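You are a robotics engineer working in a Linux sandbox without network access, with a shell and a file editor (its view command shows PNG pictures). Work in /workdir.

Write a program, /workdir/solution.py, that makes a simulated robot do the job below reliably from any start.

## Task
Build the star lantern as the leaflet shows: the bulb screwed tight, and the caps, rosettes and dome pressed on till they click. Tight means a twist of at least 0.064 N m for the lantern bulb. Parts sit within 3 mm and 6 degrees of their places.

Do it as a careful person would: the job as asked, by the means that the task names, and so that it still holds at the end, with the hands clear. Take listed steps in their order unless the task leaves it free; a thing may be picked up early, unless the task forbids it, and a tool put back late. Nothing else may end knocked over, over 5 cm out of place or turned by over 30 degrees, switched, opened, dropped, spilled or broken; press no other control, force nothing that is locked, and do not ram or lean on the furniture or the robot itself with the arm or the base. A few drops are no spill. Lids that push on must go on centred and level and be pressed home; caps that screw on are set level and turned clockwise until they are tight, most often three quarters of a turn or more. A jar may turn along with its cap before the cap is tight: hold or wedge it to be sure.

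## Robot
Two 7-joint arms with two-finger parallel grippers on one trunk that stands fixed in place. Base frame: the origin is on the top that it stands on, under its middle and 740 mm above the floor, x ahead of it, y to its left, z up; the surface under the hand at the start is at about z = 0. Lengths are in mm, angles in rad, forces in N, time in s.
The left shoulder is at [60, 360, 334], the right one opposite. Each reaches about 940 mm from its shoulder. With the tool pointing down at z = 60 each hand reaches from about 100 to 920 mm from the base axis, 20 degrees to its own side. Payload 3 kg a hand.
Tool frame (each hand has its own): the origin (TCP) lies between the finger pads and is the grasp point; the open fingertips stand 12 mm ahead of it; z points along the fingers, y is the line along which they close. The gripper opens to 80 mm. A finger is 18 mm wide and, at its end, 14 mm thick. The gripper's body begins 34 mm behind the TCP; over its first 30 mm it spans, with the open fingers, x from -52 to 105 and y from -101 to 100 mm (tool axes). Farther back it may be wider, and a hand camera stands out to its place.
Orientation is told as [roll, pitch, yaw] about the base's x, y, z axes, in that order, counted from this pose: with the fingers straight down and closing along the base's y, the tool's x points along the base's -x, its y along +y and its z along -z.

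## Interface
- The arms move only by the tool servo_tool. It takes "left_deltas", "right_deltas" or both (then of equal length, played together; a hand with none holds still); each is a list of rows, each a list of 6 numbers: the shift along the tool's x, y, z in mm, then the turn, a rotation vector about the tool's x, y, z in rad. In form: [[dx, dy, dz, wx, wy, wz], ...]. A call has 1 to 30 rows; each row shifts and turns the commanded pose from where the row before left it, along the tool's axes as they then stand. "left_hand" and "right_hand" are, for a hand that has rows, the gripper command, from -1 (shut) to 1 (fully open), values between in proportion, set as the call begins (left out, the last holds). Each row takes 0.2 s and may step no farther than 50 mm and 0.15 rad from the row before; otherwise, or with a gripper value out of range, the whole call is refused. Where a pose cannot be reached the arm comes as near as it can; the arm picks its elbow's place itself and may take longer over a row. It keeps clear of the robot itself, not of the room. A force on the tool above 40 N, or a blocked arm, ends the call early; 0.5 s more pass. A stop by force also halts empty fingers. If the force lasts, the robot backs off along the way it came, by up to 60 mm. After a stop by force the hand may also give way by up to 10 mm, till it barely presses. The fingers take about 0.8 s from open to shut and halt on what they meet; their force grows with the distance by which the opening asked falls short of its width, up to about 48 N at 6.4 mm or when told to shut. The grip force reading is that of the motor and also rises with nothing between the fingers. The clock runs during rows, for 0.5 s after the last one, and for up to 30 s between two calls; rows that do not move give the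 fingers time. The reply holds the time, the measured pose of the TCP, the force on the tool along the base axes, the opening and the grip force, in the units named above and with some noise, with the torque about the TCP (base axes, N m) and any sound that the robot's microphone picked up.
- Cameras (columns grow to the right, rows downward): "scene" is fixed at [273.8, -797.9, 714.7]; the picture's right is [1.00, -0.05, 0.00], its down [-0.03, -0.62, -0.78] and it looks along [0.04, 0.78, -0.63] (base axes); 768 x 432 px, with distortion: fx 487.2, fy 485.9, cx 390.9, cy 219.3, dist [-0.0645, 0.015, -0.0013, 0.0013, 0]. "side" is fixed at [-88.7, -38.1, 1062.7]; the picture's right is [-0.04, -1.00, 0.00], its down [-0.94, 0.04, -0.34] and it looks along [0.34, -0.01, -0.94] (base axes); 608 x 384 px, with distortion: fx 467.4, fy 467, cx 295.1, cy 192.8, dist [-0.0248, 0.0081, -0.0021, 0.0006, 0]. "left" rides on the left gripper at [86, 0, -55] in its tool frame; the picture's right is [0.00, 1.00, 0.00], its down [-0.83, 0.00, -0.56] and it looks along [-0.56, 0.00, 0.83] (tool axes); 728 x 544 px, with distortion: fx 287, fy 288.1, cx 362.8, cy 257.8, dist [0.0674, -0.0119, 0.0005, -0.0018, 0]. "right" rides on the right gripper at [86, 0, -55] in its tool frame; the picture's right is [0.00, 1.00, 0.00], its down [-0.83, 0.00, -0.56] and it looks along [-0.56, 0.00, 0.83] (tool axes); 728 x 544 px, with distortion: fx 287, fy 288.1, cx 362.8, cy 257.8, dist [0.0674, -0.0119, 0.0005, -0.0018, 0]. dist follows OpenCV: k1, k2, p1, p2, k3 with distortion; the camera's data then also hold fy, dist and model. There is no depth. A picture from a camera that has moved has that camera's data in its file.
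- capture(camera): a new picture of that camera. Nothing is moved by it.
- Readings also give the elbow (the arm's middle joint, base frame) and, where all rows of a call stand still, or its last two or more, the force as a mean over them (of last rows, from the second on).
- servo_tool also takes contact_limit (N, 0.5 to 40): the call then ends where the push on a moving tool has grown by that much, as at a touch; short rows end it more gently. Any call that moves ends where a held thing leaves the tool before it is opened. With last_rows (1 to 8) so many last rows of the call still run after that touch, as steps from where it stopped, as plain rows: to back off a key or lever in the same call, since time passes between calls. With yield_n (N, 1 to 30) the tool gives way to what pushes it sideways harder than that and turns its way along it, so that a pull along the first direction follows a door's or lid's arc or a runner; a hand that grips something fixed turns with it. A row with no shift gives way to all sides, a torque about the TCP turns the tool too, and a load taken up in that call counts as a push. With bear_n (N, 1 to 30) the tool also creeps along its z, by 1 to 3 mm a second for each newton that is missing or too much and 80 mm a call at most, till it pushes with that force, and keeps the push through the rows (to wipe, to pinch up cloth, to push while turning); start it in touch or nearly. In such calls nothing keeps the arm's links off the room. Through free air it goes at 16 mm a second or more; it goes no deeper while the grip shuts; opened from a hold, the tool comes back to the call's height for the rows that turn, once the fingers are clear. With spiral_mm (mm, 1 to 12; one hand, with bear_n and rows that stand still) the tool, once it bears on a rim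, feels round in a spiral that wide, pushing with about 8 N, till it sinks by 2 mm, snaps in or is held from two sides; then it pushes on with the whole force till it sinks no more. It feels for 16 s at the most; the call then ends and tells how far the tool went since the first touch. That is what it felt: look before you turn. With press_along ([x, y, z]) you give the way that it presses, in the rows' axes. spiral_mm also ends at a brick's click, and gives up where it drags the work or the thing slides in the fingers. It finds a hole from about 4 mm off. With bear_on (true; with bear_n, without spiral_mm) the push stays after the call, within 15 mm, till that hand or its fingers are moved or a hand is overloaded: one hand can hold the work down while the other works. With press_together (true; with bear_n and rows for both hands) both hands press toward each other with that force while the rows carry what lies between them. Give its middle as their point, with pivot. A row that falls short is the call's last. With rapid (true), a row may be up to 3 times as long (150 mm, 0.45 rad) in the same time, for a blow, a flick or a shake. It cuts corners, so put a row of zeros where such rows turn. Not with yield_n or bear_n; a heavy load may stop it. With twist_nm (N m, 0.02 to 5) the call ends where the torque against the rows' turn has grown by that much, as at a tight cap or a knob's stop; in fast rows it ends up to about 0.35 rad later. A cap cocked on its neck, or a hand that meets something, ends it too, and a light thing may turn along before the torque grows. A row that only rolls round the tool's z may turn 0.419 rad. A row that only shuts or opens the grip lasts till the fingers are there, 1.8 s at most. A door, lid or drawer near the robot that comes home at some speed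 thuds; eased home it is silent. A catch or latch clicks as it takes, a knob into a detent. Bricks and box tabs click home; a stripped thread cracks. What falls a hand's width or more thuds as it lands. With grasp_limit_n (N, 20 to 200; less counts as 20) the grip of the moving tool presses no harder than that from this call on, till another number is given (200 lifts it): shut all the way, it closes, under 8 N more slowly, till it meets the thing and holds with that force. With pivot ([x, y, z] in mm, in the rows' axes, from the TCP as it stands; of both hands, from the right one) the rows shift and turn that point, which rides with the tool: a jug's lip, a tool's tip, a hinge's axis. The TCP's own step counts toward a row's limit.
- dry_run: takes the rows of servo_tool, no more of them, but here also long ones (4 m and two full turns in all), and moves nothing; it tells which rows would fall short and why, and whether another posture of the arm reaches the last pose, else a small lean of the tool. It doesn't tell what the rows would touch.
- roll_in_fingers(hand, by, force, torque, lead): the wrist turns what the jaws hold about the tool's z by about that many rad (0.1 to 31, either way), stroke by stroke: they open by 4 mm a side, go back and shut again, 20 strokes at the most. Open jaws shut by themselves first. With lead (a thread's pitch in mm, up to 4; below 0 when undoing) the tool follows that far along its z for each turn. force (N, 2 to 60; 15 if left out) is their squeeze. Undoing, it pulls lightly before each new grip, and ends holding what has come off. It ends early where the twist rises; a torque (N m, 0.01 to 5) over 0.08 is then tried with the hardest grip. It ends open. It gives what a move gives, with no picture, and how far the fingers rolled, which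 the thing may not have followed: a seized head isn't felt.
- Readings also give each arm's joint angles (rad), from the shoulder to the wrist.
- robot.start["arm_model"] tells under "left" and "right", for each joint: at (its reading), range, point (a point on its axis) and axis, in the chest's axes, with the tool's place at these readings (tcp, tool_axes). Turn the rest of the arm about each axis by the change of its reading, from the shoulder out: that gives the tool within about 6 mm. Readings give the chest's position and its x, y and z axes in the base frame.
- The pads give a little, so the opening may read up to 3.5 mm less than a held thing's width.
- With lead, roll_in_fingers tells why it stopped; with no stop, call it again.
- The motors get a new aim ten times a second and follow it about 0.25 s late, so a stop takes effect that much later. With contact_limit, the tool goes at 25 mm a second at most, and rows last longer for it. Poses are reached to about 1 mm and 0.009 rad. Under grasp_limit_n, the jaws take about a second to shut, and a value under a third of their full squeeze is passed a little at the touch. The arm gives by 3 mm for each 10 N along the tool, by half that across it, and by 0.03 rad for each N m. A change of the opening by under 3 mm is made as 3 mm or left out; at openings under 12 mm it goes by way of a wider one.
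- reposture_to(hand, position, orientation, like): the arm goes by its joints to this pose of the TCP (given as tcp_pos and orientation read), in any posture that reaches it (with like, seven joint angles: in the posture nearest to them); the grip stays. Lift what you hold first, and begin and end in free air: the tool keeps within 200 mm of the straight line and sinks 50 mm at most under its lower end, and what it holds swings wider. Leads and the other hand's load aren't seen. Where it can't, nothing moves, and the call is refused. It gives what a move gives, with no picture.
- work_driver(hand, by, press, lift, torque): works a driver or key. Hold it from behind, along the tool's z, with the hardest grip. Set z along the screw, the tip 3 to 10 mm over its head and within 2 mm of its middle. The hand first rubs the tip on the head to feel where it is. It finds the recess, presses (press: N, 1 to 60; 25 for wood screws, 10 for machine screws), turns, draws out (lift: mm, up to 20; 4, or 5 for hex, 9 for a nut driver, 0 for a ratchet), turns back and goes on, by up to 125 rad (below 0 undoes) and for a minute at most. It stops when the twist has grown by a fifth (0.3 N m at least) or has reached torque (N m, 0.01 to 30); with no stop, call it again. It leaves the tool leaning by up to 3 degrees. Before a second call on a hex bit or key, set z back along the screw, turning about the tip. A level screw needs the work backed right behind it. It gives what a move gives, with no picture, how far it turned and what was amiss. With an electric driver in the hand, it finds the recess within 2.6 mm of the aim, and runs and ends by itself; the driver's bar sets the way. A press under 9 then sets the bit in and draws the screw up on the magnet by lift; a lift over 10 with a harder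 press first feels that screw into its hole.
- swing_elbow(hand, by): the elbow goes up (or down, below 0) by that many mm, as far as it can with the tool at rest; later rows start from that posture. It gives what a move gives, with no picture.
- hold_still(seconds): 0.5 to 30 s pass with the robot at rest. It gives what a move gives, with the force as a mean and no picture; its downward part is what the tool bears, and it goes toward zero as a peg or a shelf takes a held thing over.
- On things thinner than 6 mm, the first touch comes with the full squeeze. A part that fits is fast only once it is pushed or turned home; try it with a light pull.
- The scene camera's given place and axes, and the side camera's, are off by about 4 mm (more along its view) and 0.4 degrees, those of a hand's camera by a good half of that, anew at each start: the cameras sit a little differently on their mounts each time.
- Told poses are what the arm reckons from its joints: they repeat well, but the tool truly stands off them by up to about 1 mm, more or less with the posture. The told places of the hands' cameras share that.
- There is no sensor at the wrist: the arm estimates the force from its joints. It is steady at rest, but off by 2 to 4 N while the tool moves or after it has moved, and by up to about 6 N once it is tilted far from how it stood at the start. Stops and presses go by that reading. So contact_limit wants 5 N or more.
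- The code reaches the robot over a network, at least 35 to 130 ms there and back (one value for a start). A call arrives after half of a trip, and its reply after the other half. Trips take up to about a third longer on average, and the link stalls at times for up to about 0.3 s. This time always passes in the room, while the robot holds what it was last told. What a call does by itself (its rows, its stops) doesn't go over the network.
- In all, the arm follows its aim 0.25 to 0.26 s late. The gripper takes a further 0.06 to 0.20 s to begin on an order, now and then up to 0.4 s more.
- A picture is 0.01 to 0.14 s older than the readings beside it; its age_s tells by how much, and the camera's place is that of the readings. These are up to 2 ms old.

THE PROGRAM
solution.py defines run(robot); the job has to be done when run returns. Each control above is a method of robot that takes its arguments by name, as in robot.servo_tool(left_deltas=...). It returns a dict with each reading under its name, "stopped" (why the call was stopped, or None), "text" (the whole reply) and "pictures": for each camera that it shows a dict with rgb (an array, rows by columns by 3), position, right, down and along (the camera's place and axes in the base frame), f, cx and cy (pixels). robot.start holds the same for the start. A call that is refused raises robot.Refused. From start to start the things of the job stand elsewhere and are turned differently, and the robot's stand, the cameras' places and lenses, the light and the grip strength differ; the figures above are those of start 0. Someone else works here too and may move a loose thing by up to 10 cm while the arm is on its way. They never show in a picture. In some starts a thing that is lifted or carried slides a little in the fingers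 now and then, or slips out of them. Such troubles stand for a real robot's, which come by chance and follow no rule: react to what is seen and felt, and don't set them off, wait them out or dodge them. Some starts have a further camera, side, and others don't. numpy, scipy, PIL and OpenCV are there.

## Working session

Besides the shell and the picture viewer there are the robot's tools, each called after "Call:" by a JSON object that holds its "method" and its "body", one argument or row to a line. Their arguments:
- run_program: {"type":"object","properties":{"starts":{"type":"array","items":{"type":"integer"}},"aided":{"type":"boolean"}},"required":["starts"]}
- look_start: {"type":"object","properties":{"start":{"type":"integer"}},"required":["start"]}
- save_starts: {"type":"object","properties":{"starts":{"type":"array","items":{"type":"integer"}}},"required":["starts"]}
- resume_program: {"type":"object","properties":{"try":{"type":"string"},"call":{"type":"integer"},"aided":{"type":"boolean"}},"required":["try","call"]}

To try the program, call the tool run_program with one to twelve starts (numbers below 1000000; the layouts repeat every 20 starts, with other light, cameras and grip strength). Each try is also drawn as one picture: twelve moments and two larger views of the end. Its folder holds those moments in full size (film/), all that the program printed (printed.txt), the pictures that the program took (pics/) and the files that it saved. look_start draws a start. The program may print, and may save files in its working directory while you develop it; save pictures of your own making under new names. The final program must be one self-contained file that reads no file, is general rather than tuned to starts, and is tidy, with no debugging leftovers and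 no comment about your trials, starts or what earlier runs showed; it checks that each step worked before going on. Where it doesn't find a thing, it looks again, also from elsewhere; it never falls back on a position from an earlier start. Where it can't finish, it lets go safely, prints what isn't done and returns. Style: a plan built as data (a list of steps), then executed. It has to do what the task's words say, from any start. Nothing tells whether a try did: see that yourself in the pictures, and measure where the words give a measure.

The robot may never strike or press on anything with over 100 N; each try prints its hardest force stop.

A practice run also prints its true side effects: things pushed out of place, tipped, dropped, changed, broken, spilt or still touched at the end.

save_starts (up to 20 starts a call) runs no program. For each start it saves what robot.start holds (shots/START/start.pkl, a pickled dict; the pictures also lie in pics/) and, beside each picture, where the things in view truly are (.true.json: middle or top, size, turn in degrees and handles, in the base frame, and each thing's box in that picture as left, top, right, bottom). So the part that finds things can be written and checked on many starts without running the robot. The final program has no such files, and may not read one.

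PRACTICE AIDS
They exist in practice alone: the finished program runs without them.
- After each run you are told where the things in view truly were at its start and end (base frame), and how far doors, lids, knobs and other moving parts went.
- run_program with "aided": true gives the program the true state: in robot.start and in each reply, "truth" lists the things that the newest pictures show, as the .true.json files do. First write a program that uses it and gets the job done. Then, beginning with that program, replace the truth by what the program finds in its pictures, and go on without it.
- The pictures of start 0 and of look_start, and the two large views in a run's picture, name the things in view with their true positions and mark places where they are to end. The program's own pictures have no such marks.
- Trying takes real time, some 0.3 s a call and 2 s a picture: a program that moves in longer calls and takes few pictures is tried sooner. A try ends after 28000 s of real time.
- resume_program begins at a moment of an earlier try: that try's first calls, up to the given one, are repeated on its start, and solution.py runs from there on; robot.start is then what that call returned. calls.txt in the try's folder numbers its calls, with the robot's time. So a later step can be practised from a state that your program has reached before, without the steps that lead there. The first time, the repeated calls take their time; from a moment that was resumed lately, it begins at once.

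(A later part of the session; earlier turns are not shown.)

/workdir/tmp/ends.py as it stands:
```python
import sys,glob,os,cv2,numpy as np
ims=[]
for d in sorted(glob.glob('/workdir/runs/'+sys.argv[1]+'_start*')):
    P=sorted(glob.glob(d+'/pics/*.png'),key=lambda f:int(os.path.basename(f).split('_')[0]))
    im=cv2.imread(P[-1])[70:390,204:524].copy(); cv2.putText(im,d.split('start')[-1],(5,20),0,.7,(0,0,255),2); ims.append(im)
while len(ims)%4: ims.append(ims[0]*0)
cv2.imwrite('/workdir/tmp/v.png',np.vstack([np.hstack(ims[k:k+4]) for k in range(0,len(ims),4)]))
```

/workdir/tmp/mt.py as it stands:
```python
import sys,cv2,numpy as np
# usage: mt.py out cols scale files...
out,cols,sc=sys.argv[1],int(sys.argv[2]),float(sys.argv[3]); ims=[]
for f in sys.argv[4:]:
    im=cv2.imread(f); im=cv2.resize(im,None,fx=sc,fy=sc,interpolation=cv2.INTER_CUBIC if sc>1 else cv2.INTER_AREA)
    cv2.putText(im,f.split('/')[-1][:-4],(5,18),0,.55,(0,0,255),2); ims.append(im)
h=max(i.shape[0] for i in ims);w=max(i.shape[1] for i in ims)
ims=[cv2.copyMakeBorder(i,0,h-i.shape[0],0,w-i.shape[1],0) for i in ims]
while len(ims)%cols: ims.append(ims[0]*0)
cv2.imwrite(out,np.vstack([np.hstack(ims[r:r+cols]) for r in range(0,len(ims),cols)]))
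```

Call:
{"method": "run_program", "body": {
  "starts": [224,225,226,227,228,229,230,231,232,233,234,235]
}}

```text
start 224: the program ran to its end; ended at 884 s after 537 calls; force stops 0; side effects: none; picture: runs/045_start224/film.png
truly, at the start (base frame, mm): lantern frame middle [293.0, -8.0, 22.0], turned -175.0 degrees; red star point middle [404.0, 254.0, 14.0], turned -84.0 degrees; yellow star point middle [238.0, 376.0, 14.0], turned -102.0 degrees; blue star point middle [411.0, 359.0, 14.0], turned -89.0 degrees; orange star point middle [241.0, 266.0, 14.0], turned -80.0 degrees; purple star point middle [324.0, 370.0, 14.0], turned -99.0 degrees; brass cap middle [285.0, -235.0, 13.0], turned -90.0 degrees; brass cap middle [235.0, -270.0, 13.0], turned -90.0 degrees; brass cap middle [282.0, -310.0, 13.0], turned -90.0 degrees; brass cap middle [235.0, -350.0, 13.0], turned -90.0 degrees; brass cap middle [285.0, -385.0, 13.0], turned -90.0 degrees; green rosette middle [420.0, -238.0, 14.0], turned -90.0 degrees; green rosette middle [422.0, -308.0, 14.0], turned -73.0 degrees; green rosette middle [350.0, -240.0, 14.0], turned -56.0 degrees; green rosette middle [348.0, -310.0, 14.0], turned -39.0 degrees; green rosette middle [350.0, -380.0, 14.0], turned -22.0 degrees
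truly, at the end (base frame, mm): lantern frame middle [292.0, -9.0, 22.0], turned -176.0 degrees; red star point middle [297.0, -74.0, 24.0], turned -85.0 degrees; yellow star point middle [362.0, -18.0, 24.0], turned -12.0 degrees; blue star point middle [329.0, 60.0, 24.0], turned 59.0 degrees; orange star point middle [245.0, 54.0, 24.0], turned 131.0 degrees; purple star point middle [225.0, -28.0, 24.0], turned -157.0 degrees; brass cap middle [296.0, -59.0, 43.0], turned -78.0 degrees; brass cap middle [254.0, 43.0, 43.0], turned -59.0 degrees; brass cap middle [348.0, -14.0, 43.0], turned -47.0 degrees; brass cap middle [238.0, -23.0, 43.0], turned -41.0 degrees; brass cap middle [322.0, 49.0, 43.0], turned -17.0 degrees; green rosette middle [347.0, -66.0, 24.0], turned -103.0 degrees; green rosette middle [371.0, 32.0, 24.0], turned 40.0 degrees; green rosette middle [285.0, 85.0, 24.0], turned -139.0 degrees; green rosette middle [208.0, 19.0, 24.0], turned 41.0 degrees; green rosette middle [247.0, -74.0, 24.0], turned 5.0 degrees
The lantern is built.

start 225: the program ran to its end; ended at 885 s after 556 calls; force stops 0; side effects: none; picture: runs/045_start225/film.png
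truly, at the start (base frame, mm): lantern frame middle [310.0, -4.0, 22.0], turned -89.0 degrees; red star point middle [384.0, 241.0, 14.0], turned -93.0 degrees; yellow star point middle [239.0, 388.0, 14.0], turned -111.0 degrees; blue star point middle [407.0, 344.0, 14.0], turned -98.0 degrees; orange star point middle [224.0, 278.0, 14.0], turned -89.0 degrees; purple star point middle [322.0, 368.0, 14.0], turned -108.0 degrees; brass cap middle [256.0, -208.0, 13.0], turned -89.0 degrees; brass cap middle [206.0, -244.0, 13.0], turned -89.0 degrees; brass cap middle [254.0, -283.0, 13.0], turned -89.0 degrees; brass cap middle [208.0, -324.0, 13.0], turned -89.0 degrees; brass cap middle [259.0, -358.0, 13.0], turned -89.0 degrees; green rosette middle [391.0, -209.0, 14.0], turned -89.0 degrees; green rosette middle [394.0, -279.0, 14.0], turned -72.0 degrees; green rosette middle [321.0, -212.0, 14.0], turned -55.0 degrees; green rosette middle [320.0, -282.0, 14.0], turned -38.0 degrees; green rosette middle [323.0, -352.0, 14.0], turned -21.0 degrees
truly, at the end (base frame, mm): lantern frame middle [311.0, -6.0, 22.0], turned -89.0 degrees; red star point middle [376.0, -5.0, 24.0], turned 1.0 degrees; yellow star point middle [324.0, 64.0, 24.0], turned 73.0 degrees; blue star point middle [244.0, 36.0, 24.0], turned 145.0 degrees; orange star point middle [245.0, -50.0, 24.0], turned -143.0 degrees; purple star point middle [327.0, -74.0, 24.0], turned -71.0 degrees; brass cap middle [361.0, -5.0, 43.0], turned -79.0 degrees; brass cap middle [256.0, -41.0, 43.0], turned -81.0 degrees; brass cap middle [320.0, 49.0, 43.0], turned -65.0 degrees; brass cap middle [322.0, -61.0, 43.0], turned -138.0 degrees; brass cap middle [255.0, 27.0, 43.0], turned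 -37.0 degrees; green rosette middle [372.0, 46.0, 24.0], turned -17.0 degrees; green rosette middle [275.0, 75.0, 24.0], turned -54.0 degrees; green rosette middle [217.0, -7.0, 24.0], turned -17.0 degrees; green rosette middle [277.0, -88.0, 24.0], turned -89.0 degrees; green rosette middle [373.0, -55.0, 24.0], turned -17.0 degrees
cap 2: the cap isn't where it was
The lantern is built.

start 226: the program ran to its end; ended at 850 s after 531 calls; force stops 0; side effects: none; picture: runs/045_start226/film.png
truly, at the start (base frame, mm): lantern frame middle [307.0, -35.0, 22.0], turned -85.0 degrees; red star point middle [395.0, 244.0, 14.0], turned -86.0 degrees; yellow star point middle [232.0, 371.0, 14.0], turned -104.0 degrees; blue star point middle [404.0, 349.0, 14.0], turned -91.0 degrees; orange star point middle [231.0, 261.0, 14.0], turned -82.0 degrees; purple star point middle [317.0, 362.0, 14.0], turned -101.0 degrees; brass cap middle [275.0, -239.0, 13.0], turned -90.0 degrees; brass cap middle [225.0, -274.0, 13.0], turned -90.0 degrees; brass cap middle [273.0, -314.0, 13.0], turned -90.0 degrees; brass cap middle [226.0, -354.0, 13.0], turned -90.0 degrees; brass cap middle [276.0, -389.0, 13.0], turned -90.0 degrees; green rosette middle [410.0, -241.0, 14.0], turned -90.0 degrees; green rosette middle [413.0, -311.0, 14.0], turned -73.0 degrees; green rosette middle [340.0, -243.0, 14.0], turned -56.0 degrees; green rosette middle [339.0, -313.0, 14.0], turned -39.0 degrees; green rosette middle [341.0, -383.0, 14.0], turned -22.0 degrees
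truly, at the end (base frame, mm): lantern frame middle [305.0, -36.0, 22.0], turned -86.0 degrees; red star point middle [368.0, -31.0, 24.0], turned 4.0 degrees; yellow star point middle [313.0, 33.0, 24.0], turned 76.0 degrees; blue star point middle [235.0, 1.0, 24.0], turned 149.0 degrees; orange star point middle [240.0, -84.0, 24.0], turned -139.0 degrees; purple star point middle [323.0, -103.0, 24.0], turned -67.0 degrees; brass cap middle [354.0, -32.0, 43.0], turned -84.0 degrees; brass cap middle [252.0, -74.0, 43.0], turned -49.0 degrees; brass cap middle [247.0, -6.0, 43.0], turned -43.0 degrees; brass cap middle [318.0, -90.0, 43.0], turned -71.0 degrees; brass cap middle [310.0, 20.0, 43.0], turned -32.0 degrees; green rosette middle [362.0, 19.0, 24.0], turned -13.0 degrees; green rosette middle [264.0, 43.0, 24.0], turned -52.0 degrees; green rosette middle [210.0, -43.0, 24.0], turned -13.0 degrees; green rosette middle [369.0, -82.0, 24.0], turned 19.0 degrees; green rosette middle [276.0, -120.0, 24.0], turned 22.0 degrees
The lantern is built.

start 227: the program ran to its end; ended at 864 s after 529 calls; force stops 1, the hardest at 40 N; side effects: none; picture: runs/045_start227/film.png
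truly, at the start (base frame, mm): lantern frame middle [316.0, -27.0, 22.0], turned -92.0 degrees; red star point middle [412.0, 254.0, 14.0], turned -78.0 degrees; yellow star point middle [233.0, 357.0, 14.0], turned -96.0 degrees; blue star point middle [407.0, 358.0, 14.0], turned -83.0 degrees; orange star point middle [248.0, 248.0, 14.0], turned -74.0 degrees; purple star point middle [319.0, 360.0, 14.0], turned -93.0 degrees; brass cap middle [274.0, -224.0, 13.0], turned -92.0 degrees; brass cap middle [223.0, -257.0, 13.0], turned -92.0 degrees; brass cap middle [268.0, -299.0, 13.0], turned -92.0 degrees; brass cap middle [220.0, -337.0, 13.0], turned -92.0 degrees; brass cap middle [268.0, -374.0, 13.0], turned -92.0 degrees; green rosette middle [409.0, -232.0, 14.0], turned -92.0 degrees; green rosette middle [408.0, -302.0, 14.0], turned -75.0 degrees; green rosette middle [339.0, -232.0, 14.0], turned -58.0 degrees; green rosette middle [334.0, -302.0, 14.0], turned -41.0 degrees; green rosette middle [334.0, -372.0, 14.0], turned -24.0 degrees
truly, at the end (base frame, mm): lantern frame middle [316.0, -28.0, 22.0], turned -91.0 degrees; red star point middle [381.0, -30.0, 24.0], turned -1.0 degrees; yellow star point middle [332.0, 41.0, 24.0], turned 71.0 degrees; blue star point middle [250.0, 16.0, 24.0], turned 143.0 degrees; orange star point middle [249.0, -69.0, 24.0], turned -145.0 degrees; purple star point middle [329.0, -98.0, 24.0], turned -73.0 degrees; brass cap middle [366.0, -30.0, 43.0], turned -83.0 degrees; brass cap middle [260.0, -61.0, 43.0], turned -66.0 degrees; brass cap middle [327.0, 27.0, 43.0], turned -62.0 degrees; brass cap middle [324.0, -84.0, 43.0], turned -105.0 degrees; brass cap middle [262.0, 7.0, 43.0],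 turned -36.0 degrees; green rosette middle [379.0, 21.0, 24.0], turned -91.0 degrees; green rosette middle [283.0, 54.0, 24.0], turned -56.0 degrees; green rosette middle [222.0, -26.0, 24.0], turned -19.0 degrees; green rosette middle [279.0, -109.0, 24.0], turned -91.0 degrees; green rosette middle [376.0, -80.0, 24.0], turned -20.0 degrees
The lantern is built.

start 228: the program ran to its end; ended at 875 s after 524 calls; force stops 0; side effects: none; picture: runs/045_start228/film.png
truly, at the start (base frame, mm): lantern frame middle [278.0, 141.0, 22.0], turned -97.0 degrees; red star point middle [383.0, 377.0, 14.0], turned -81.0 degrees; yellow star point middle [211.0, 490.0, 14.0], turned -99.0 degrees; blue star point middle [384.0, 481.0, 14.0], turned -86.0 degrees; orange star point middle [219.0, 380.0, 14.0], turned -77.0 degrees; purple star point middle [297.0, 488.0, 14.0], turned -96.0 degrees; brass cap middle [202.0, -89.0, 13.0], turned -83.0 degrees; brass cap middle [157.0, -129.0, 13.0], turned -83.0 degrees; brass cap middle [208.0, -163.0, 13.0], turned -83.0 degrees; brass cap middle [166.0, -209.0, 13.0], turned -83.0 degrees; brass cap middle [220.0, -238.0, 13.0], turned -83.0 degrees; green rosette middle [337.0, -76.0, 14.0], turned -83.0 degrees; green rosette middle [347.0, -145.0, 14.0], turned -66.0 degrees; green rosette middle [267.0, -86.0, 14.0], turned -49.0 degrees; green rosette middle [274.0, -156.0, 14.0], turned -32.0 degrees; green rosette middle [284.0, -225.0, 14.0], turned -15.0 degrees
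truly, at the end (base frame, mm): lantern frame middle [279.0, 141.0, 22.0], turned -97.0 degrees; red star point middle [344.0, 133.0, 24.0], turned -7.0 degrees; yellow star point middle [301.0, 208.0, 24.0], turned 65.0 degrees; blue star point middle [217.0, 191.0, 24.0], turned 138.0 degrees; orange star point middle [208.0, 106.0, 24.0], turned -151.0 degrees; purple star point middle [286.0, 71.0, 24.0], turned -78.0 degrees; brass cap middle [328.0, 135.0, 43.0], turned -89.0 degrees; brass cap middle [295.0, 194.0, 43.0], turned -86.0 degrees; brass cap middle [228.0, 181.0, 43.0], turned -69.0 degrees; brass cap middle [282.0, 85.0, 43.0], turned -67.0 degrees; brass cap middle [220.0, 113.0, 43.0], turned -70.0 degrees; green rosette middle [346.0, 184.0, 24.0], turned -24.0 degrees; green rosette middle [254.0, 226.0, 24.0], turned -94.0 degrees; green rosette middle [185.0, 151.0, 24.0], turned -24.0 degrees; green rosette middle [235.0, 63.0, 24.0], turned 83.0 degrees; green rosette middle [334.0, 83.0, 24.0], turned -25.0 degrees
The lantern is built.

start 229: the program ran to its end; ended at 883 s after 547 calls; force stops 0; side effects: none; picture: runs/045_start229/film.png
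truly, at the start (base frame, mm): lantern frame middle [305.0, -17.0, 22.0], turned -82.0 degrees; red star point middle [414.0, 223.0, 14.0], turned -88.0 degrees; yellow star point middle [257.0, 356.0, 14.0], turned -106.0 degrees; blue star point middle [428.0, 327.0, 14.0], turned -93.0 degrees; orange star point middle [252.0, 246.0, 14.0], turned -84.0 degrees; purple star point middle [342.0, 344.0, 14.0], turned -103.0 degrees; brass cap middle [271.0, -231.0, 13.0], turned -92.0 degrees; brass cap middle [220.0, -264.0, 13.0], turned -92.0 degrees; brass cap middle [265.0, -306.0, 13.0], turned -92.0 degrees; brass cap middle [217.0, -344.0, 13.0], turned -92.0 degrees; brass cap middle [265.0, -381.0, 13.0], turned -92.0 degrees; green rosette middle [406.0, -240.0, 14.0], turned -92.0 degrees; green rosette middle [405.0, -310.0, 14.0], turned -75.0 degrees; green rosette middle [336.0, -239.0, 14.0], turned -58.0 degrees; green rosette middle [331.0, -309.0, 14.0], turned -41.0 degrees; green rosette middle [330.0, -379.0, 14.0], turned -24.0 degrees
truly, at the end (base frame, mm): lantern frame middle [303.0, -17.0, 22.0], turned -82.0 degrees; red star point middle [366.0, -8.0, 24.0], turned 8.0 degrees; yellow star point middle [307.0, 53.0, 24.0], turned 80.0 degrees; blue star point middle [231.0, 16.0, 24.0], turned 152.0 degrees; orange star point middle [242.0, -69.0, 24.0], turned -136.0 degrees; purple star point middle [326.0, -83.0, 24.0], turned -64.0 degrees; brass cap middle [352.0, -10.0, 43.0], turned -82.0 degrees; brass cap middle [253.0, -58.0, 43.0], turned -53.0 degrees; brass cap middle [305.0, 39.0, 43.0], turned -39.0 degrees; brass cap middle [320.0, -70.0, 43.0], turned -86.0 degrees; brass cap middle [243.0, 10.0, 43.0],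 turned -27.0 degrees; green rosette middle [357.0, 42.0, 24.0], turned -82.0 degrees; green rosette middle [257.0, 60.0, 24.0], turned -46.0 degrees; green rosette middle [209.0, -30.0, 24.0], turned -9.0 degrees; green rosette middle [280.0, -102.0, 24.0], turned -83.0 degrees; green rosette middle [370.0, -58.0, 24.0], turned -10.0 degrees
blue point: the blue point isn't where it was
The lantern is built.

start 230: the program ran to its end; ended at 848 s after 540 calls; force stops 0; side effects: none; picture: runs/045_start230/film.png
truly, at the start (base frame, mm): lantern frame middle [321.0, -27.0, 22.0], turned -83.0 degrees; red star point middle [384.0, 205.0, 14.0], turned -98.0 degrees; yellow star point middle [252.0, 363.0, 14.0], turned -116.0 degrees; blue star point middle [415.0, 305.0, 14.0], turned -103.0 degrees; orange star point middle [228.0, 255.0, 14.0], turned -94.0 degrees; purple star point middle [334.0, 336.0, 14.0], turned -113.0 degrees; brass cap middle [272.0, -240.0, 13.0], turned -89.0 degrees; brass cap middle [223.0, -277.0, 13.0], turned -89.0 degrees; brass cap middle [271.0, -315.0, 13.0], turned -89.0 degrees; brass cap middle [225.0, -356.0, 13.0], turned -89.0 degrees; brass cap middle [276.0, -390.0, 13.0], turned -89.0 degrees; green rosette middle [407.0, -240.0, 14.0], turned -89.0 degrees; green rosette middle [411.0, -310.0, 14.0], turned -72.0 degrees; green rosette middle [337.0, -244.0, 14.0], turned -55.0 degrees; green rosette middle [337.0, -314.0, 14.0], turned -38.0 degrees; green rosette middle [340.0, -384.0, 14.0], turned -21.0 degrees
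truly, at the end (base frame, mm): lantern frame middle [319.0, -28.0, 22.0], turned -85.0 degrees; red star point middle [384.0, -22.0, 24.0], turned 6.0 degrees; yellow star point middle [328.0, 43.0, 24.0], turned 77.0 degrees; blue star point middle [250.0, 9.0, 24.0], turned 149.0 degrees; orange star point middle [257.0, -77.0, 24.0], turned -138.0 degrees; purple star point middle [340.0, -95.0, 24.0], turned -67.0 degrees; brass cap middle [369.0, -23.0, 43.0], turned -89.0 degrees; brass cap middle [267.0, -67.0, 43.0], turned -68.0 degrees; brass cap middle [261.0, 1.0, 43.0], turned -46.0 degrees; brass cap middle [334.0, -82.0, 43.0], turned -84.0 degrees; brass cap middle [324.0, 28.0, 43.0], turned -28.0 degrees; green rosette middle [376.0, 28.0, 24.0], turned -84.0 degrees; green rosette middle [277.0, 50.0, 24.0], turned -49.0 degrees; green rosette middle [225.0, -36.0, 24.0], turned -12.0 degrees; green rosette middle [385.0, -72.0, 24.0], turned 23.0 degrees; green rosette middle [292.0, -112.0, 24.0], turned 23.0 degrees
The lantern is built.

start 231: the program ran to its end; ended at 997 s after 602 calls; force stops 0; side effects: none; picture: runs/045_start231/film.png
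truly, at the start (base frame, mm): lantern frame middle [335.0, -20.0, 22.0], turned -90.0 degrees; red star point middle [391.0, 248.0, 14.0], turned -77.0 degrees; yellow star point middle [210.0, 348.0, 14.0], turned -95.0 degrees; blue star point middle [384.0, 352.0, 14.0], turned -82.0 degrees; orange star point middle [227.0, 239.0, 14.0], turned -73.0 degrees; purple star point middle [296.0, 352.0, 14.0], turned -92.0 degrees; brass cap middle [240.0, -254.0, 13.0], turned -80.0 degrees; brass cap middle [197.0, -297.0, 13.0], turned -80.0 degrees; brass cap middle [250.0, -328.0, 13.0], turned -80.0 degrees; brass cap middle [211.0, -376.0, 13.0], turned -80.0 degrees; brass cap middle [266.0, -401.0, 13.0], turned -80.0 degrees; green rosette middle [374.0, -233.0, 14.0], turned -80.0 degrees; green rosette middle [388.0, -302.0, 14.0], turned -63.0 degrees; green rosette middle [305.0, -247.0, 14.0], turned -46.0 degrees; green rosette middle [315.0, -316.0, 14.0], turned -29.0 degrees; green rosette middle [330.0, -385.0, 14.0], turned -12.0 degrees
truly, at the end (base frame, mm): lantern frame middle [331.0, -25.0, 22.0], turned -89.0 degrees; red star point middle [395.0, -24.0, 24.0], turned 1.0 degrees; yellow star point middle [344.0, 43.0, 24.0], turned 73.0 degrees; blue star point middle [264.0, 16.0, 24.0], turned 145.0 degrees; orange star point middle [265.0, -69.0, 24.0], turned -143.0 degrees; purple star point middle [346.0, -94.0, 24.0], turned -71.0 degrees; brass cap middle [339.0, 30.0, 43.0], turned -53.0 degrees; brass cap middle [341.0, -80.0, 43.0], turned -49.0 degrees; brass cap middle [275.0, 8.0, 43.0], turned -39.0 degrees; brass cap middle [276.0, -60.0, 43.0], turned -27.0 degrees; brass cap middle [380.0, -24.0, 43.0], turned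 -11.0 degrees; green rosette middle [391.0, 27.0, 24.0], turned -17.0 degrees; green rosette middle [294.0, 56.0, 24.0], turned -54.0 degrees; green rosette middle [297.0, -107.0, 24.0], turned -125.0 degrees; green rosette middle [393.0, -75.0, 24.0], turned 19.0 degrees; green rosette middle [236.0, -27.0, 24.0], turned 127.0 degrees
dome: the dome missed its seat
The lantern is built.

start 232: the program ran to its end; ended at 841 s after 530 calls; force stops 0; side effects: none; picture: runs/045_start232/film.png
truly, at the start (base frame, mm): lantern frame middle [326.0, -13.0, 22.0], turned -99.0 degrees; red star point middle [414.0, 252.0, 14.0], turned -78.0 degrees; yellow star point middle [236.0, 356.0, 14.0], turned -96.0 degrees; blue star point middle [409.0, 357.0, 14.0], turned -83.0 degrees; orange star point middle [250.0, 247.0, 14.0], turned -74.0 degrees; purple star point middle [321.0, 359.0, 14.0], turned -93.0 degrees; brass cap middle [275.0, -231.0, 13.0], turned -92.0 degrees; brass cap middle [225.0, -264.0, 13.0], turned -92.0 degrees; brass cap middle [270.0, -306.0, 13.0], turned -92.0 degrees; brass cap middle [222.0, -344.0, 13.0], turned -92.0 degrees; brass cap middle [271.0, -381.0, 13.0], turned -92.0 degrees; green rosette middle [410.0, -237.0, 14.0], turned -92.0 degrees; green rosette middle [410.0, -307.0, 14.0], turned -75.0 degrees; green rosette middle [340.0, -237.0, 14.0], turned -58.0 degrees; green rosette middle [336.0, -307.0, 14.0], turned -41.0 degrees; green rosette middle [336.0, -377.0, 14.0], turned -24.0 degrees
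truly, at the end (base frame, mm): lantern frame middle [328.0, -16.0, 22.0], turned -99.0 degrees; red star point middle [392.0, -26.0, 24.0], turned -8.0 degrees; yellow star point middle [352.0, 50.0, 24.0], turned 63.0 degrees; blue star point middle [269.0, 36.0, 24.0], turned 135.0 degrees; orange star point middle [255.0, -48.0, 24.0], turned -153.0 degrees; purple star point middle [332.0, -86.0, 24.0], turned -80.0 degrees; brass cap middle [377.0, -23.0, 43.0], turned -89.0 degrees; brass cap middle [268.0, -41.0, 43.0], turned -49.0 degrees; brass cap middle [345.0, 37.0, 43.0], turned -47.0 degrees; brass cap middle [329.0, -72.0, 43.0], turned -113.0 degrees; brass cap middle [278.0, 26.0, 43.0], turned -31.0 degrees; green rosette middle [396.0, 25.0, 24.0], turned -98.0 degrees; green rosette middle [305.0, 70.0, 24.0], turned -63.0 degrees; green rosette middle [234.0, -1.0, 24.0], turned -26.0 degrees; green rosette middle [281.0, -91.0, 24.0], turned -62.0 degrees; green rosette middle [380.0, -75.0, 24.0], turned -27.0 degrees
The lantern is built.

start 233: the program ran to its end; ended at 889 s after 522 calls; force stops 0; side effects: none; picture: runs/045_start233/film.png
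truly, at the start (base frame, mm): lantern frame middle [305.0, -25.0, 22.0], turned -86.0 degrees; red star point middle [412.0, 245.0, 14.0], turned -78.0 degrees; yellow star point middle [234.0, 349.0, 14.0], turned -96.0 degrees; blue star point middle [408.0, 349.0, 14.0], turned -83.0 degrees; orange star point middle [248.0, 240.0, 14.0], turned -74.0 degrees; purple star point middle [320.0, 352.0, 14.0], turned -93.0 degrees; brass cap middle [263.0, -229.0, 13.0], turned -88.0 degrees; brass cap middle [214.0, -265.0, 13.0], turned -88.0 degrees; brass cap middle [262.0, -304.0, 13.0], turned -88.0 degrees; brass cap middle [216.0, -345.0, 13.0], turned -88.0 degrees; brass cap middle [267.0, -379.0, 13.0], turned -88.0 degrees; green rosette middle [398.0, -228.0, 14.0], turned -88.0 degrees; green rosette middle [402.0, -298.0, 14.0], turned -71.0 degrees; green rosette middle [328.0, -232.0, 14.0], turned -54.0 degrees; green rosette middle [328.0, -302.0, 14.0], turned -37.0 degrees; green rosette middle [332.0, -372.0, 14.0], turned -20.0 degrees
truly, at the end (base frame, mm): lantern frame middle [307.0, -28.0, 22.0], turned -87.0 degrees; red star point middle [372.0, -24.0, 24.0], turned 4.0 degrees; yellow star point middle [318.0, 42.0, 24.0], turned 76.0 degrees; blue star point middle [238.0, 11.0, 24.0], turned 147.0 degrees; orange star point middle [244.0, -75.0, 24.0], turned -140.0 degrees; purple star point middle [325.0, -96.0, 24.0], turned -67.0 degrees; brass cap middle [357.0, -25.0, 43.0], turned -56.0 degrees; brass cap middle [254.0, -65.0, 43.0], turned -55.0 degrees; brass cap middle [314.0, 28.0, 43.0], turned -46.0 degrees; brass cap middle [320.0, -82.0, 43.0], turned -100.0 degrees; brass cap middle [250.0, 3.0, 43.0], turned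 -20.0 degrees; green rosette middle [365.0, 26.0, 24.0], turned -86.0 degrees; green rosette middle [267.0, 52.0, 24.0], turned -53.0 degrees; green rosette middle [213.0, -34.0, 24.0], turned -15.0 degrees; green rosette middle [277.0, -112.0, 24.0], turned -87.0 degrees; green rosette middle [371.0, -75.0, 24.0], turned 94.0 degrees
The lantern is built.

start 234: the program ran to its end; ended at 839 s after 525 calls; force stops 0; side effects: none; picture: runs/045_start234/film.png
truly, at the start (base frame, mm): lantern frame middle [339.0, 54.0, 22.0], turned -90.0 degrees; red star point middle [398.0, 313.0, 14.0], turned -76.0 degrees; yellow star point middle [216.0, 410.0, 14.0], turned -94.0 degrees; blue star point middle [389.0, 417.0, 14.0], turned -81.0 degrees; orange star point middle [235.0, 301.0, 14.0], turned -72.0 degrees; purple star point middle [302.0, 416.0, 14.0], turned -91.0 degrees; brass cap middle [285.0, -135.0, 13.0], turned -90.0 degrees; brass cap middle [235.0, -170.0, 13.0], turned -90.0 degrees; brass cap middle [282.0, -210.0, 13.0], turned -90.0 degrees; brass cap middle [235.0, -250.0, 13.0], turned -90.0 degrees; brass cap middle [285.0, -285.0, 13.0], turned -90.0 degrees; green rosette middle [420.0, -138.0, 14.0], turned -90.0 degrees; green rosette middle [422.0, -208.0, 14.0], turned -73.0 degrees; green rosette middle [350.0, -140.0, 14.0], turned -56.0 degrees; green rosette middle [348.0, -210.0, 14.0], turned -39.0 degrees; green rosette middle [350.0, -280.0, 14.0], turned -22.0 degrees
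truly, at the end (base frame, mm): lantern frame middle [342.0, 52.0, 22.0], turned -89.0 degrees; red star point middle [407.0, 53.0, 24.0], turned 1.0 degrees; yellow star point middle [356.0, 121.0, 24.0], turned 73.0 degrees; blue star point middle [275.0, 94.0, 24.0], turned 145.0 degrees; orange star point middle [276.0, 9.0, 24.0], turned -143.0 degrees; purple star point middle [357.0, -17.0, 24.0], turned -71.0 degrees; brass cap middle [391.0, 53.0, 43.0], turned -80.0 degrees; brass cap middle [286.0, 85.0, 43.0], turned -82.0 degrees; brass cap middle [350.0, 108.0, 43.0], turned -78.0 degrees; brass cap middle [352.0, -3.0, 43.0], turned -65.0 degrees; brass cap middle [287.0, 17.0, 43.0], turned -98.0 degrees; green rosette middle [402.0, 104.0, 24.0], turned -89.0 degrees; green rosette middle [306.0, 133.0, 24.0], turned -54.0 degrees; green rosette middle [247.0, 51.0, 24.0], turned -17.0 degrees; green rosette middle [308.0, -30.0, 24.0], turned -89.0 degrees; green rosette middle [404.0, 3.0, 24.0], turned -53.0 degrees
The lantern is built.

start 235: the program ran to its end; ended at 855 s after 532 calls; force stops 0; side effects: none; picture: runs/045_start235/film.png
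truly, at the start (base frame, mm): lantern frame middle [333.0, -18.0, 22.0], turned -97.0 degrees; red star point middle [388.0, 250.0, 14.0], turned -79.0 degrees; yellow star point middle [212.0, 357.0, 14.0], turned -97.0 degrees; blue star point middle [385.0, 355.0, 14.0], turned -84.0 degrees; orange star point middle [224.0, 247.0, 14.0], turned -75.0 degrees; purple star point middle [297.0, 358.0, 14.0], turned -94.0 degrees; brass cap middle [257.0, -248.0, 13.0], turned -85.0 degrees; brass cap middle [210.0, -287.0, 13.0], turned -85.0 degrees; brass cap middle [261.0, -323.0, 13.0], turned -85.0 degrees; brass cap middle [218.0, -367.0, 13.0], turned -85.0 degrees; brass cap middle [271.0, -397.0, 13.0], turned -85.0 degrees; green rosette middle [392.0, -238.0, 14.0], turned -85.0 degrees; green rosette middle [400.0, -308.0, 14.0], turned -68.0 degrees; green rosette middle [322.0, -247.0, 14.0], turned -51.0 degrees; green rosette middle [327.0, -317.0, 14.0], turned -34.0 degrees; green rosette middle [335.0, -386.0, 14.0], turned -17.0 degrees
truly, at the end (base frame, mm): lantern frame middle [334.0, -19.0, 22.0], turned -97.0 degrees; red star point middle [398.0, -28.0, 24.0], turned -7.0 degrees; yellow star point middle [356.0, 47.0, 24.0], turned 65.0 degrees; blue star point middle [273.0, 31.0, 24.0], turned 137.0 degrees; orange star point middle [262.0, -54.0, 24.0], turned -151.0 degrees; purple star point middle [339.0, -90.0, 24.0], turned -79.0 degrees; brass cap middle [383.0, -25.0, 43.0], turned -72.0 degrees; brass cap middle [275.0, -46.0, 43.0], turned -92.0 degrees; brass cap middle [283.0, 21.0, 43.0], turned -38.0 degrees; brass cap middle [336.0, -75.0, 43.0], turned -80.0 degrees; brass cap middle [350.0, 35.0, 43.0],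 turned -29.0 degrees; green rosette middle [400.0, 24.0, 24.0], turned -25.0 degrees; green rosette middle [309.0, 66.0, 24.0], turned -61.0 degrees; green rosette middle [240.0, -8.0, 24.0], turned -25.0 degrees; green rosette middle [388.0, -77.0, 24.0], turned 11.0 degrees; green rosette middle [289.0, -96.0, 24.0], turned 11.0 degrees
The lantern is built.
```

```bash
cd /workdir; python3 tmp/ends.py 045; ls runs/045_start231 runs/045_start231/film; head -c 1500 runs/045_start231/calls.txt; echo; tail -n 110 runs/045_start231/calls.txt | cut -c1-150
```

```text
runs/045_start231:
calls.txt
film
film.png
pics
printed.txt
solution.py

runs/045_start231/film:
00_0s.png
01_26s.png
02_51s.png
03_163s.png
04_212s.png
05_266s.png
06_336s.png
07_418s.png
08_520s.png
09_676s.png
10_837s.png
11_997s.png
1 1.2 s servo_tool
2 2.2 s servo_tool
3 6.2 s servo_tool
4 8.1 s servo_tool
5 8.2 s capture
6 8.4 s capture
7 10.8 s servo_tool
8 13.2 s servo_tool
9 13.3 s capture
10 13.4 s capture
11 15.9 s servo_tool
12 20.6 s servo_tool
13 20.7 s capture
14 21.1 s dry_run
15 23.7 s servo_tool
16 23.8 s capture
17 24.0 s dry_run
18 26.0 s servo_tool
19 26.1 s capture
20 26.2 s dry_run
21 29.4 s servo_tool
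22 29.5 s capture
23 29.7 s dry_run
24 33.1 s servo_tool
25 33.2 s capture
26 39.0 s servo_tool
27 39.1 s capture
28 40.6 s dry_run
29 40.7 s dry_run
30 43.3 s servo_tool
31 43.4 s capture
32 45.2 s servo_tool
33 46.6 s servo_tool
34 46.7 s capture
35 47.8 s servo_tool
36 51.0 s servo_tool
37 53.6 s servo_tool
38 55.0 s servo_tool
39 55.2 s dry_run
40 58.4 s servo_tool
41 59.7 s servo_tool
42 59.8 s capture
43 60.9 s servo_tool
44 65.1 s servo_tool
45 65.2 s capture
46 66.7 s servo_tool
47 110.5 s roll_in_fingers
48 141.9 s roll_in_fingers
49 163.2 s roll_in_fingers
50 164.4 s servo_tool
51 166.0 s servo_tool
52 166.1 s capture
53 167.4 s servo_tool
54 170.4 s servo_tool
55 173.7 s servo_tool
56 174.7 s servo_tool
57 179.4 s servo_tool
58 182.2 s servo_tool
59 182.3 s capture
60 182.8 s dry_run
61 185.6 s servo_tool
62 185.7 s capture
63 185.9 s dry_run
64 187.9 s servo_tool
65 188.0 s capture
66 188.1 s dry_run
67 191.3 s servo_tool
68 191.4 s capture
69 191.6 s dry_run
70 195.0 s servo_tool
71 195.1 s capture
72 200.9 s servo_tool
73 201.0 s capture
74 201.8 s dry_run
75 201.9 s dry_ru
493 810.2 s capture
494 811.3 s servo_tool
495 812.3 s servo_tool
496 813.3 s servo_tool
497 814.7 s servo_tool
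498 815.9 s servo_tool
499 818.8 s servo_tool
500 818.9 s capture
501 819.7 s dry_run
502 819.8 s dry_run
503 822.6 s servo_tool
504 822.7 s capture
505 824.6 s servo_tool
506 826.8 s servo_tool
507 826.9 s capture
508 828.0 s servo_tool
509 830.4 s servo_tool
510 832.8 s servo_tool
511 834.0 s servo_tool
512 834.1 s dry_run
513 836.7 s servo_tool
514 838.5 s servo_tool
515 838.6 s capture
516 839.8 s servo_tool
517 843.1 s servo_tool
518 843.2 s capture
519 844.3 s servo_tool
520 845.3 s servo_tool
521 846.3 s servo_tool
522 847.7 s servo_tool
523 848.9 s servo_tool
524 853.2 s servo_tool
525 856.0 s servo_tool
526 856.1 s capture
527 857.0 s dry_run
528 857.1 s dry_run
529 859.7 s servo_tool
530 860.8 s servo_tool
531 860.8 s capture
532 862.7 s servo_tool
533 863.7 s servo_tool
534 863.8 s capture
535 865.0 s servo_tool
536 868.2 s servo_tool
537 870.8 s servo_tool
538 872.2 s servo_tool
539 872.3 s dry_run
540 874.3 s servo_tool
541 875.3 s servo_tool
542 875.4 s capture
543 876.5 s servo_tool
544 882.0 s servo_tool
545 883.2 s servo_tool
546 900.2 s servo_tool
547 900.3 s capture
548 902.4 s servo_tool
549 905.7 s servo_tool
550 906.7 s servo_tool
551 906.8 s capture
552 907.4 s dry_run
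553 909.8 s servo_tool
554 910.8 s servo_tool
555 913.6 s servo_tool
556 916.5 s servo_tool
557 917.6 s servo_tool
558 919.1 s servo_tool
559 920.7 s servo_tool
560 920.8 s dry_run
561 923.2 s servo_tool
562 923.3 s capture
563 923.8 s dry_run
564 927.6 s servo_tool
565 927.7 s capture
566 927.9 s dry_run
567 933.9 s servo_tool
568 934.0 s capture
569 934.1 s dry_run
570 937.7 s servo_tool
571 937.8 s capture
572 953.5 s servo_tool
573 953.6 s capture
574 954.4 s dry_run
575 954.5 s dry_run
576 957.8 s servo_tool
577 957.9 s capture
578 959.8 s servo_tool
579 960.8 s servo_tool
580 960.9 s capture
581 962.0 s servo_tool
582 965.2 s servo_tool
583 967.8 s servo_tool
584 969.2 s servo_tool
585 969.4 s dry_run
586 971.4 s servo_tool
587 972.4 s servo_tool
588 972.5 s capture
589 973.6 s servo_tool
590 979.2 s servo_tool
591 979.3 s capture
592 980.5 s servo_tool
593 981.5 s servo_tool
594 982.5 s servo_tool
595 983.5 s servo_tool
596 984.5 s servo_tool
597 985.5 s servo_tool
598 986.9 s servo_tool
599 988.5 s servo_tool
600 992.2 s servo_tool
601 992.3 s capture
602 997.3 s servo_tool
```

View /workdir/tmp/v.png

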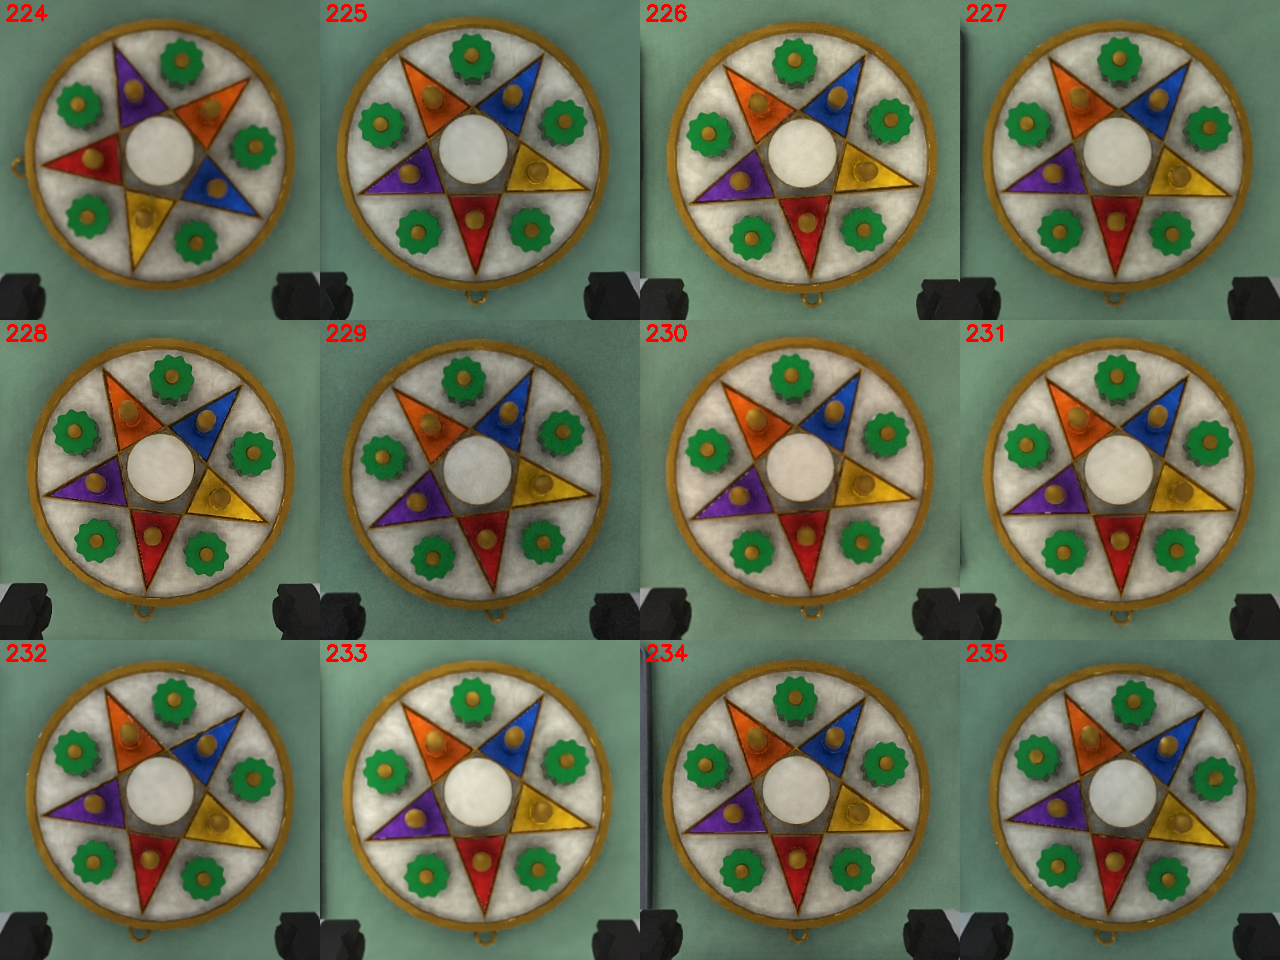

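View /workdir/runs/045_start231/film.png

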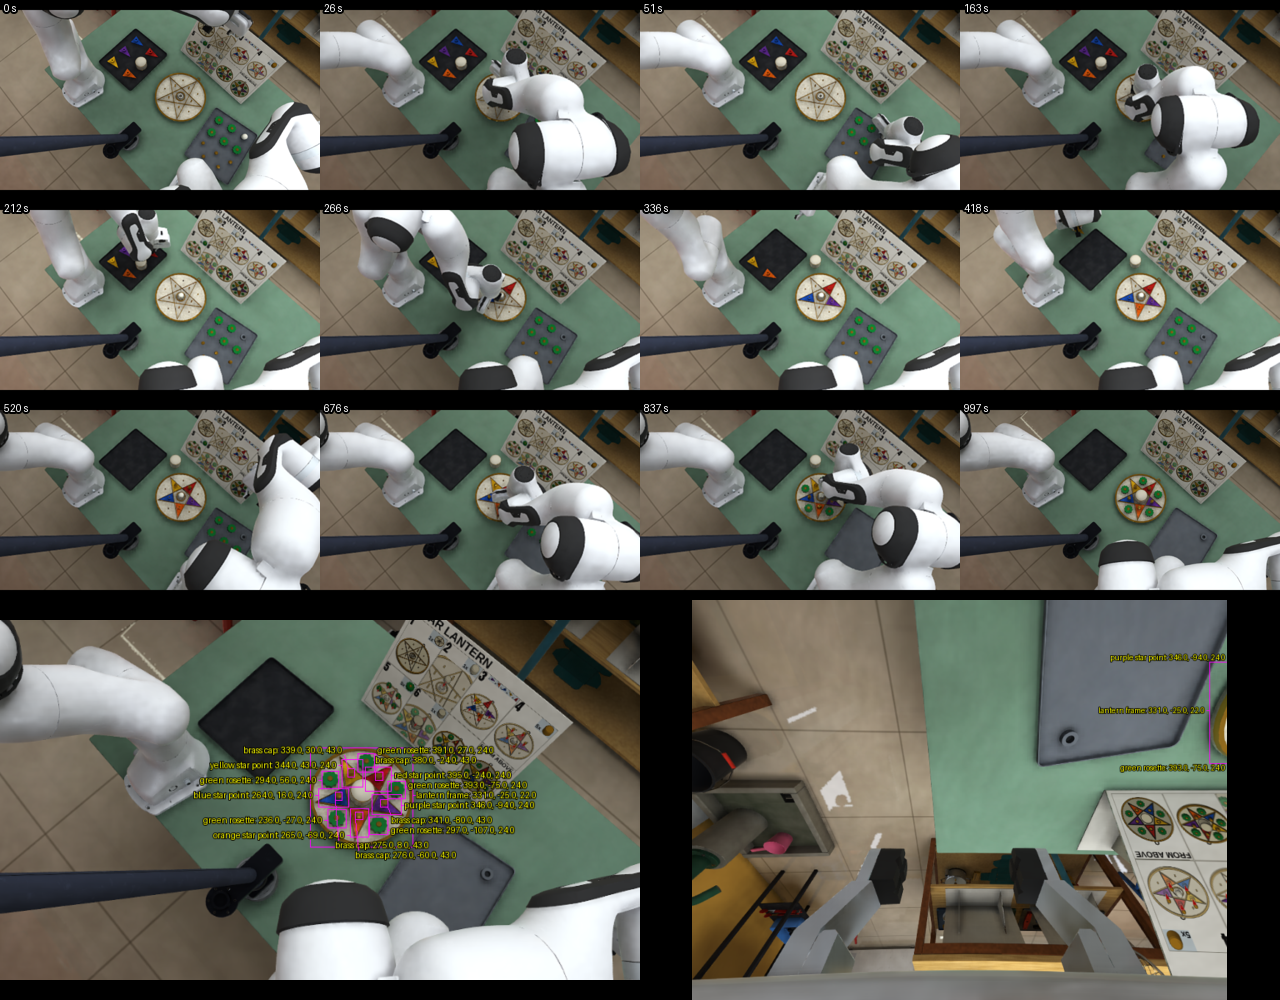

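```bash
cd /workdir && ls runs/045_start231/pics | grep png | tail -16 | tr '\n' ' '; P=runs/045_start231/pics; python3 tmp/mt.py tmp/v.png 3 0.6 $(ls $P/*.png | grep -E '/(531|534|542|547|580|588)_'); for s in 225 229; do echo; echo $s; ls runs/045_start$s/pics | grep png | tr '\n' ' ' | sed 's/.png//g; s/_right/r/g; s/_left/l/g'; done
```

```text
568_left.png 573_left.png 576_left.png 584_left.png 590_left.png 594_left.png 605_left.png 608_left.png 612_left.png 615_left.png 617_left.png 621_left.png 624_left.png 632_left.png 635_left.png 646_left.png 
225
000l 000r 000_scene 000_side 006r 007r 011l 012l 016r 019r 023r 026r 030r 033r 037r 041r 051r 055r 065r 073l 077l 080l 083l 086l 089l 093l 096l 106l 109l 114l 118l 121l 131l 135l 139l 143l 147l 156l 160l 164l 168l 171l 186l 190l 193l 203l 206l 210l 213l 217l 231l 235l 238l 247l 250l 256r 261r 264r 272r 275r 299r 304r 307r 313r 316r 319r 323r 325r 329r 332r 341r 344r 354r 358r 361r 371r 374r 382r 386r 390r 398r 401r 412r 420r 424r 432r 435r 448r 452r 455r 463r 466r 475r 479r 482r 490r 493r 501r 506r 509r 517r 523r 527r 530r 539r 545r 549r 552r 560r 568l 572l 575l 583l 586l 597l 
229
000l 000r 000_scene 000_side 006r 007r 011l 012l 016r 019r 023r 026r 030r 034r 039r 042r 052r 056r 066r 074l 078l 081l 084l 087l 090l 094l 097l 106l 110l 114l 119l 122l 127l 131l 134l 137l 140l 144l 147l 156l 159l 164l 168l 171l 180l 183l 187l 192l 195l 209l 213l 216l 225l 229l 233l 237l 240l 256l 260l 263l 272l 275l 281r 286r 289r 297r 300r 311r 315r 318r 326r 329r 342r 346r 349r 359r 362r 371r 375r 378r 387r 390r 399r 403r 406r 415r 418r 428r 432r 435r 444r 447r 454r 458r 461r 470r 473r 482r 486r 489r 498r 504r 508r 511r 519r 522r 529r 533r 536r 544r 547r 556l 561l 564l 572l 575l 588l 
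```

View /workdir/tmp/v.png

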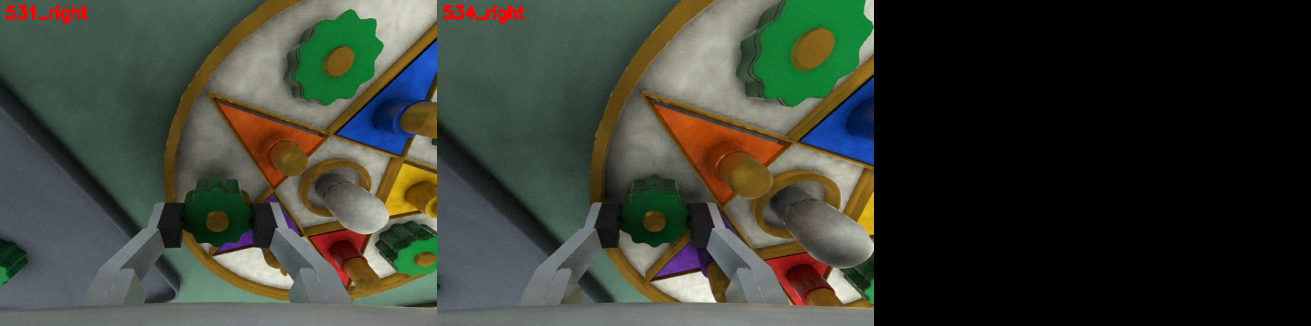

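```bash
cd /workdir && P=runs/045_start231/pics; Q=runs/045_start225/pics; R=runs/045_start229/pics; python3 tmp/mt.py tmp/v.png 4 0.5 $P/{576,584,590,632}_left.png $Q/{299,304,307,313}_right.png $R/{114,119,122,127}_left.png
```

```text
(no output)
```

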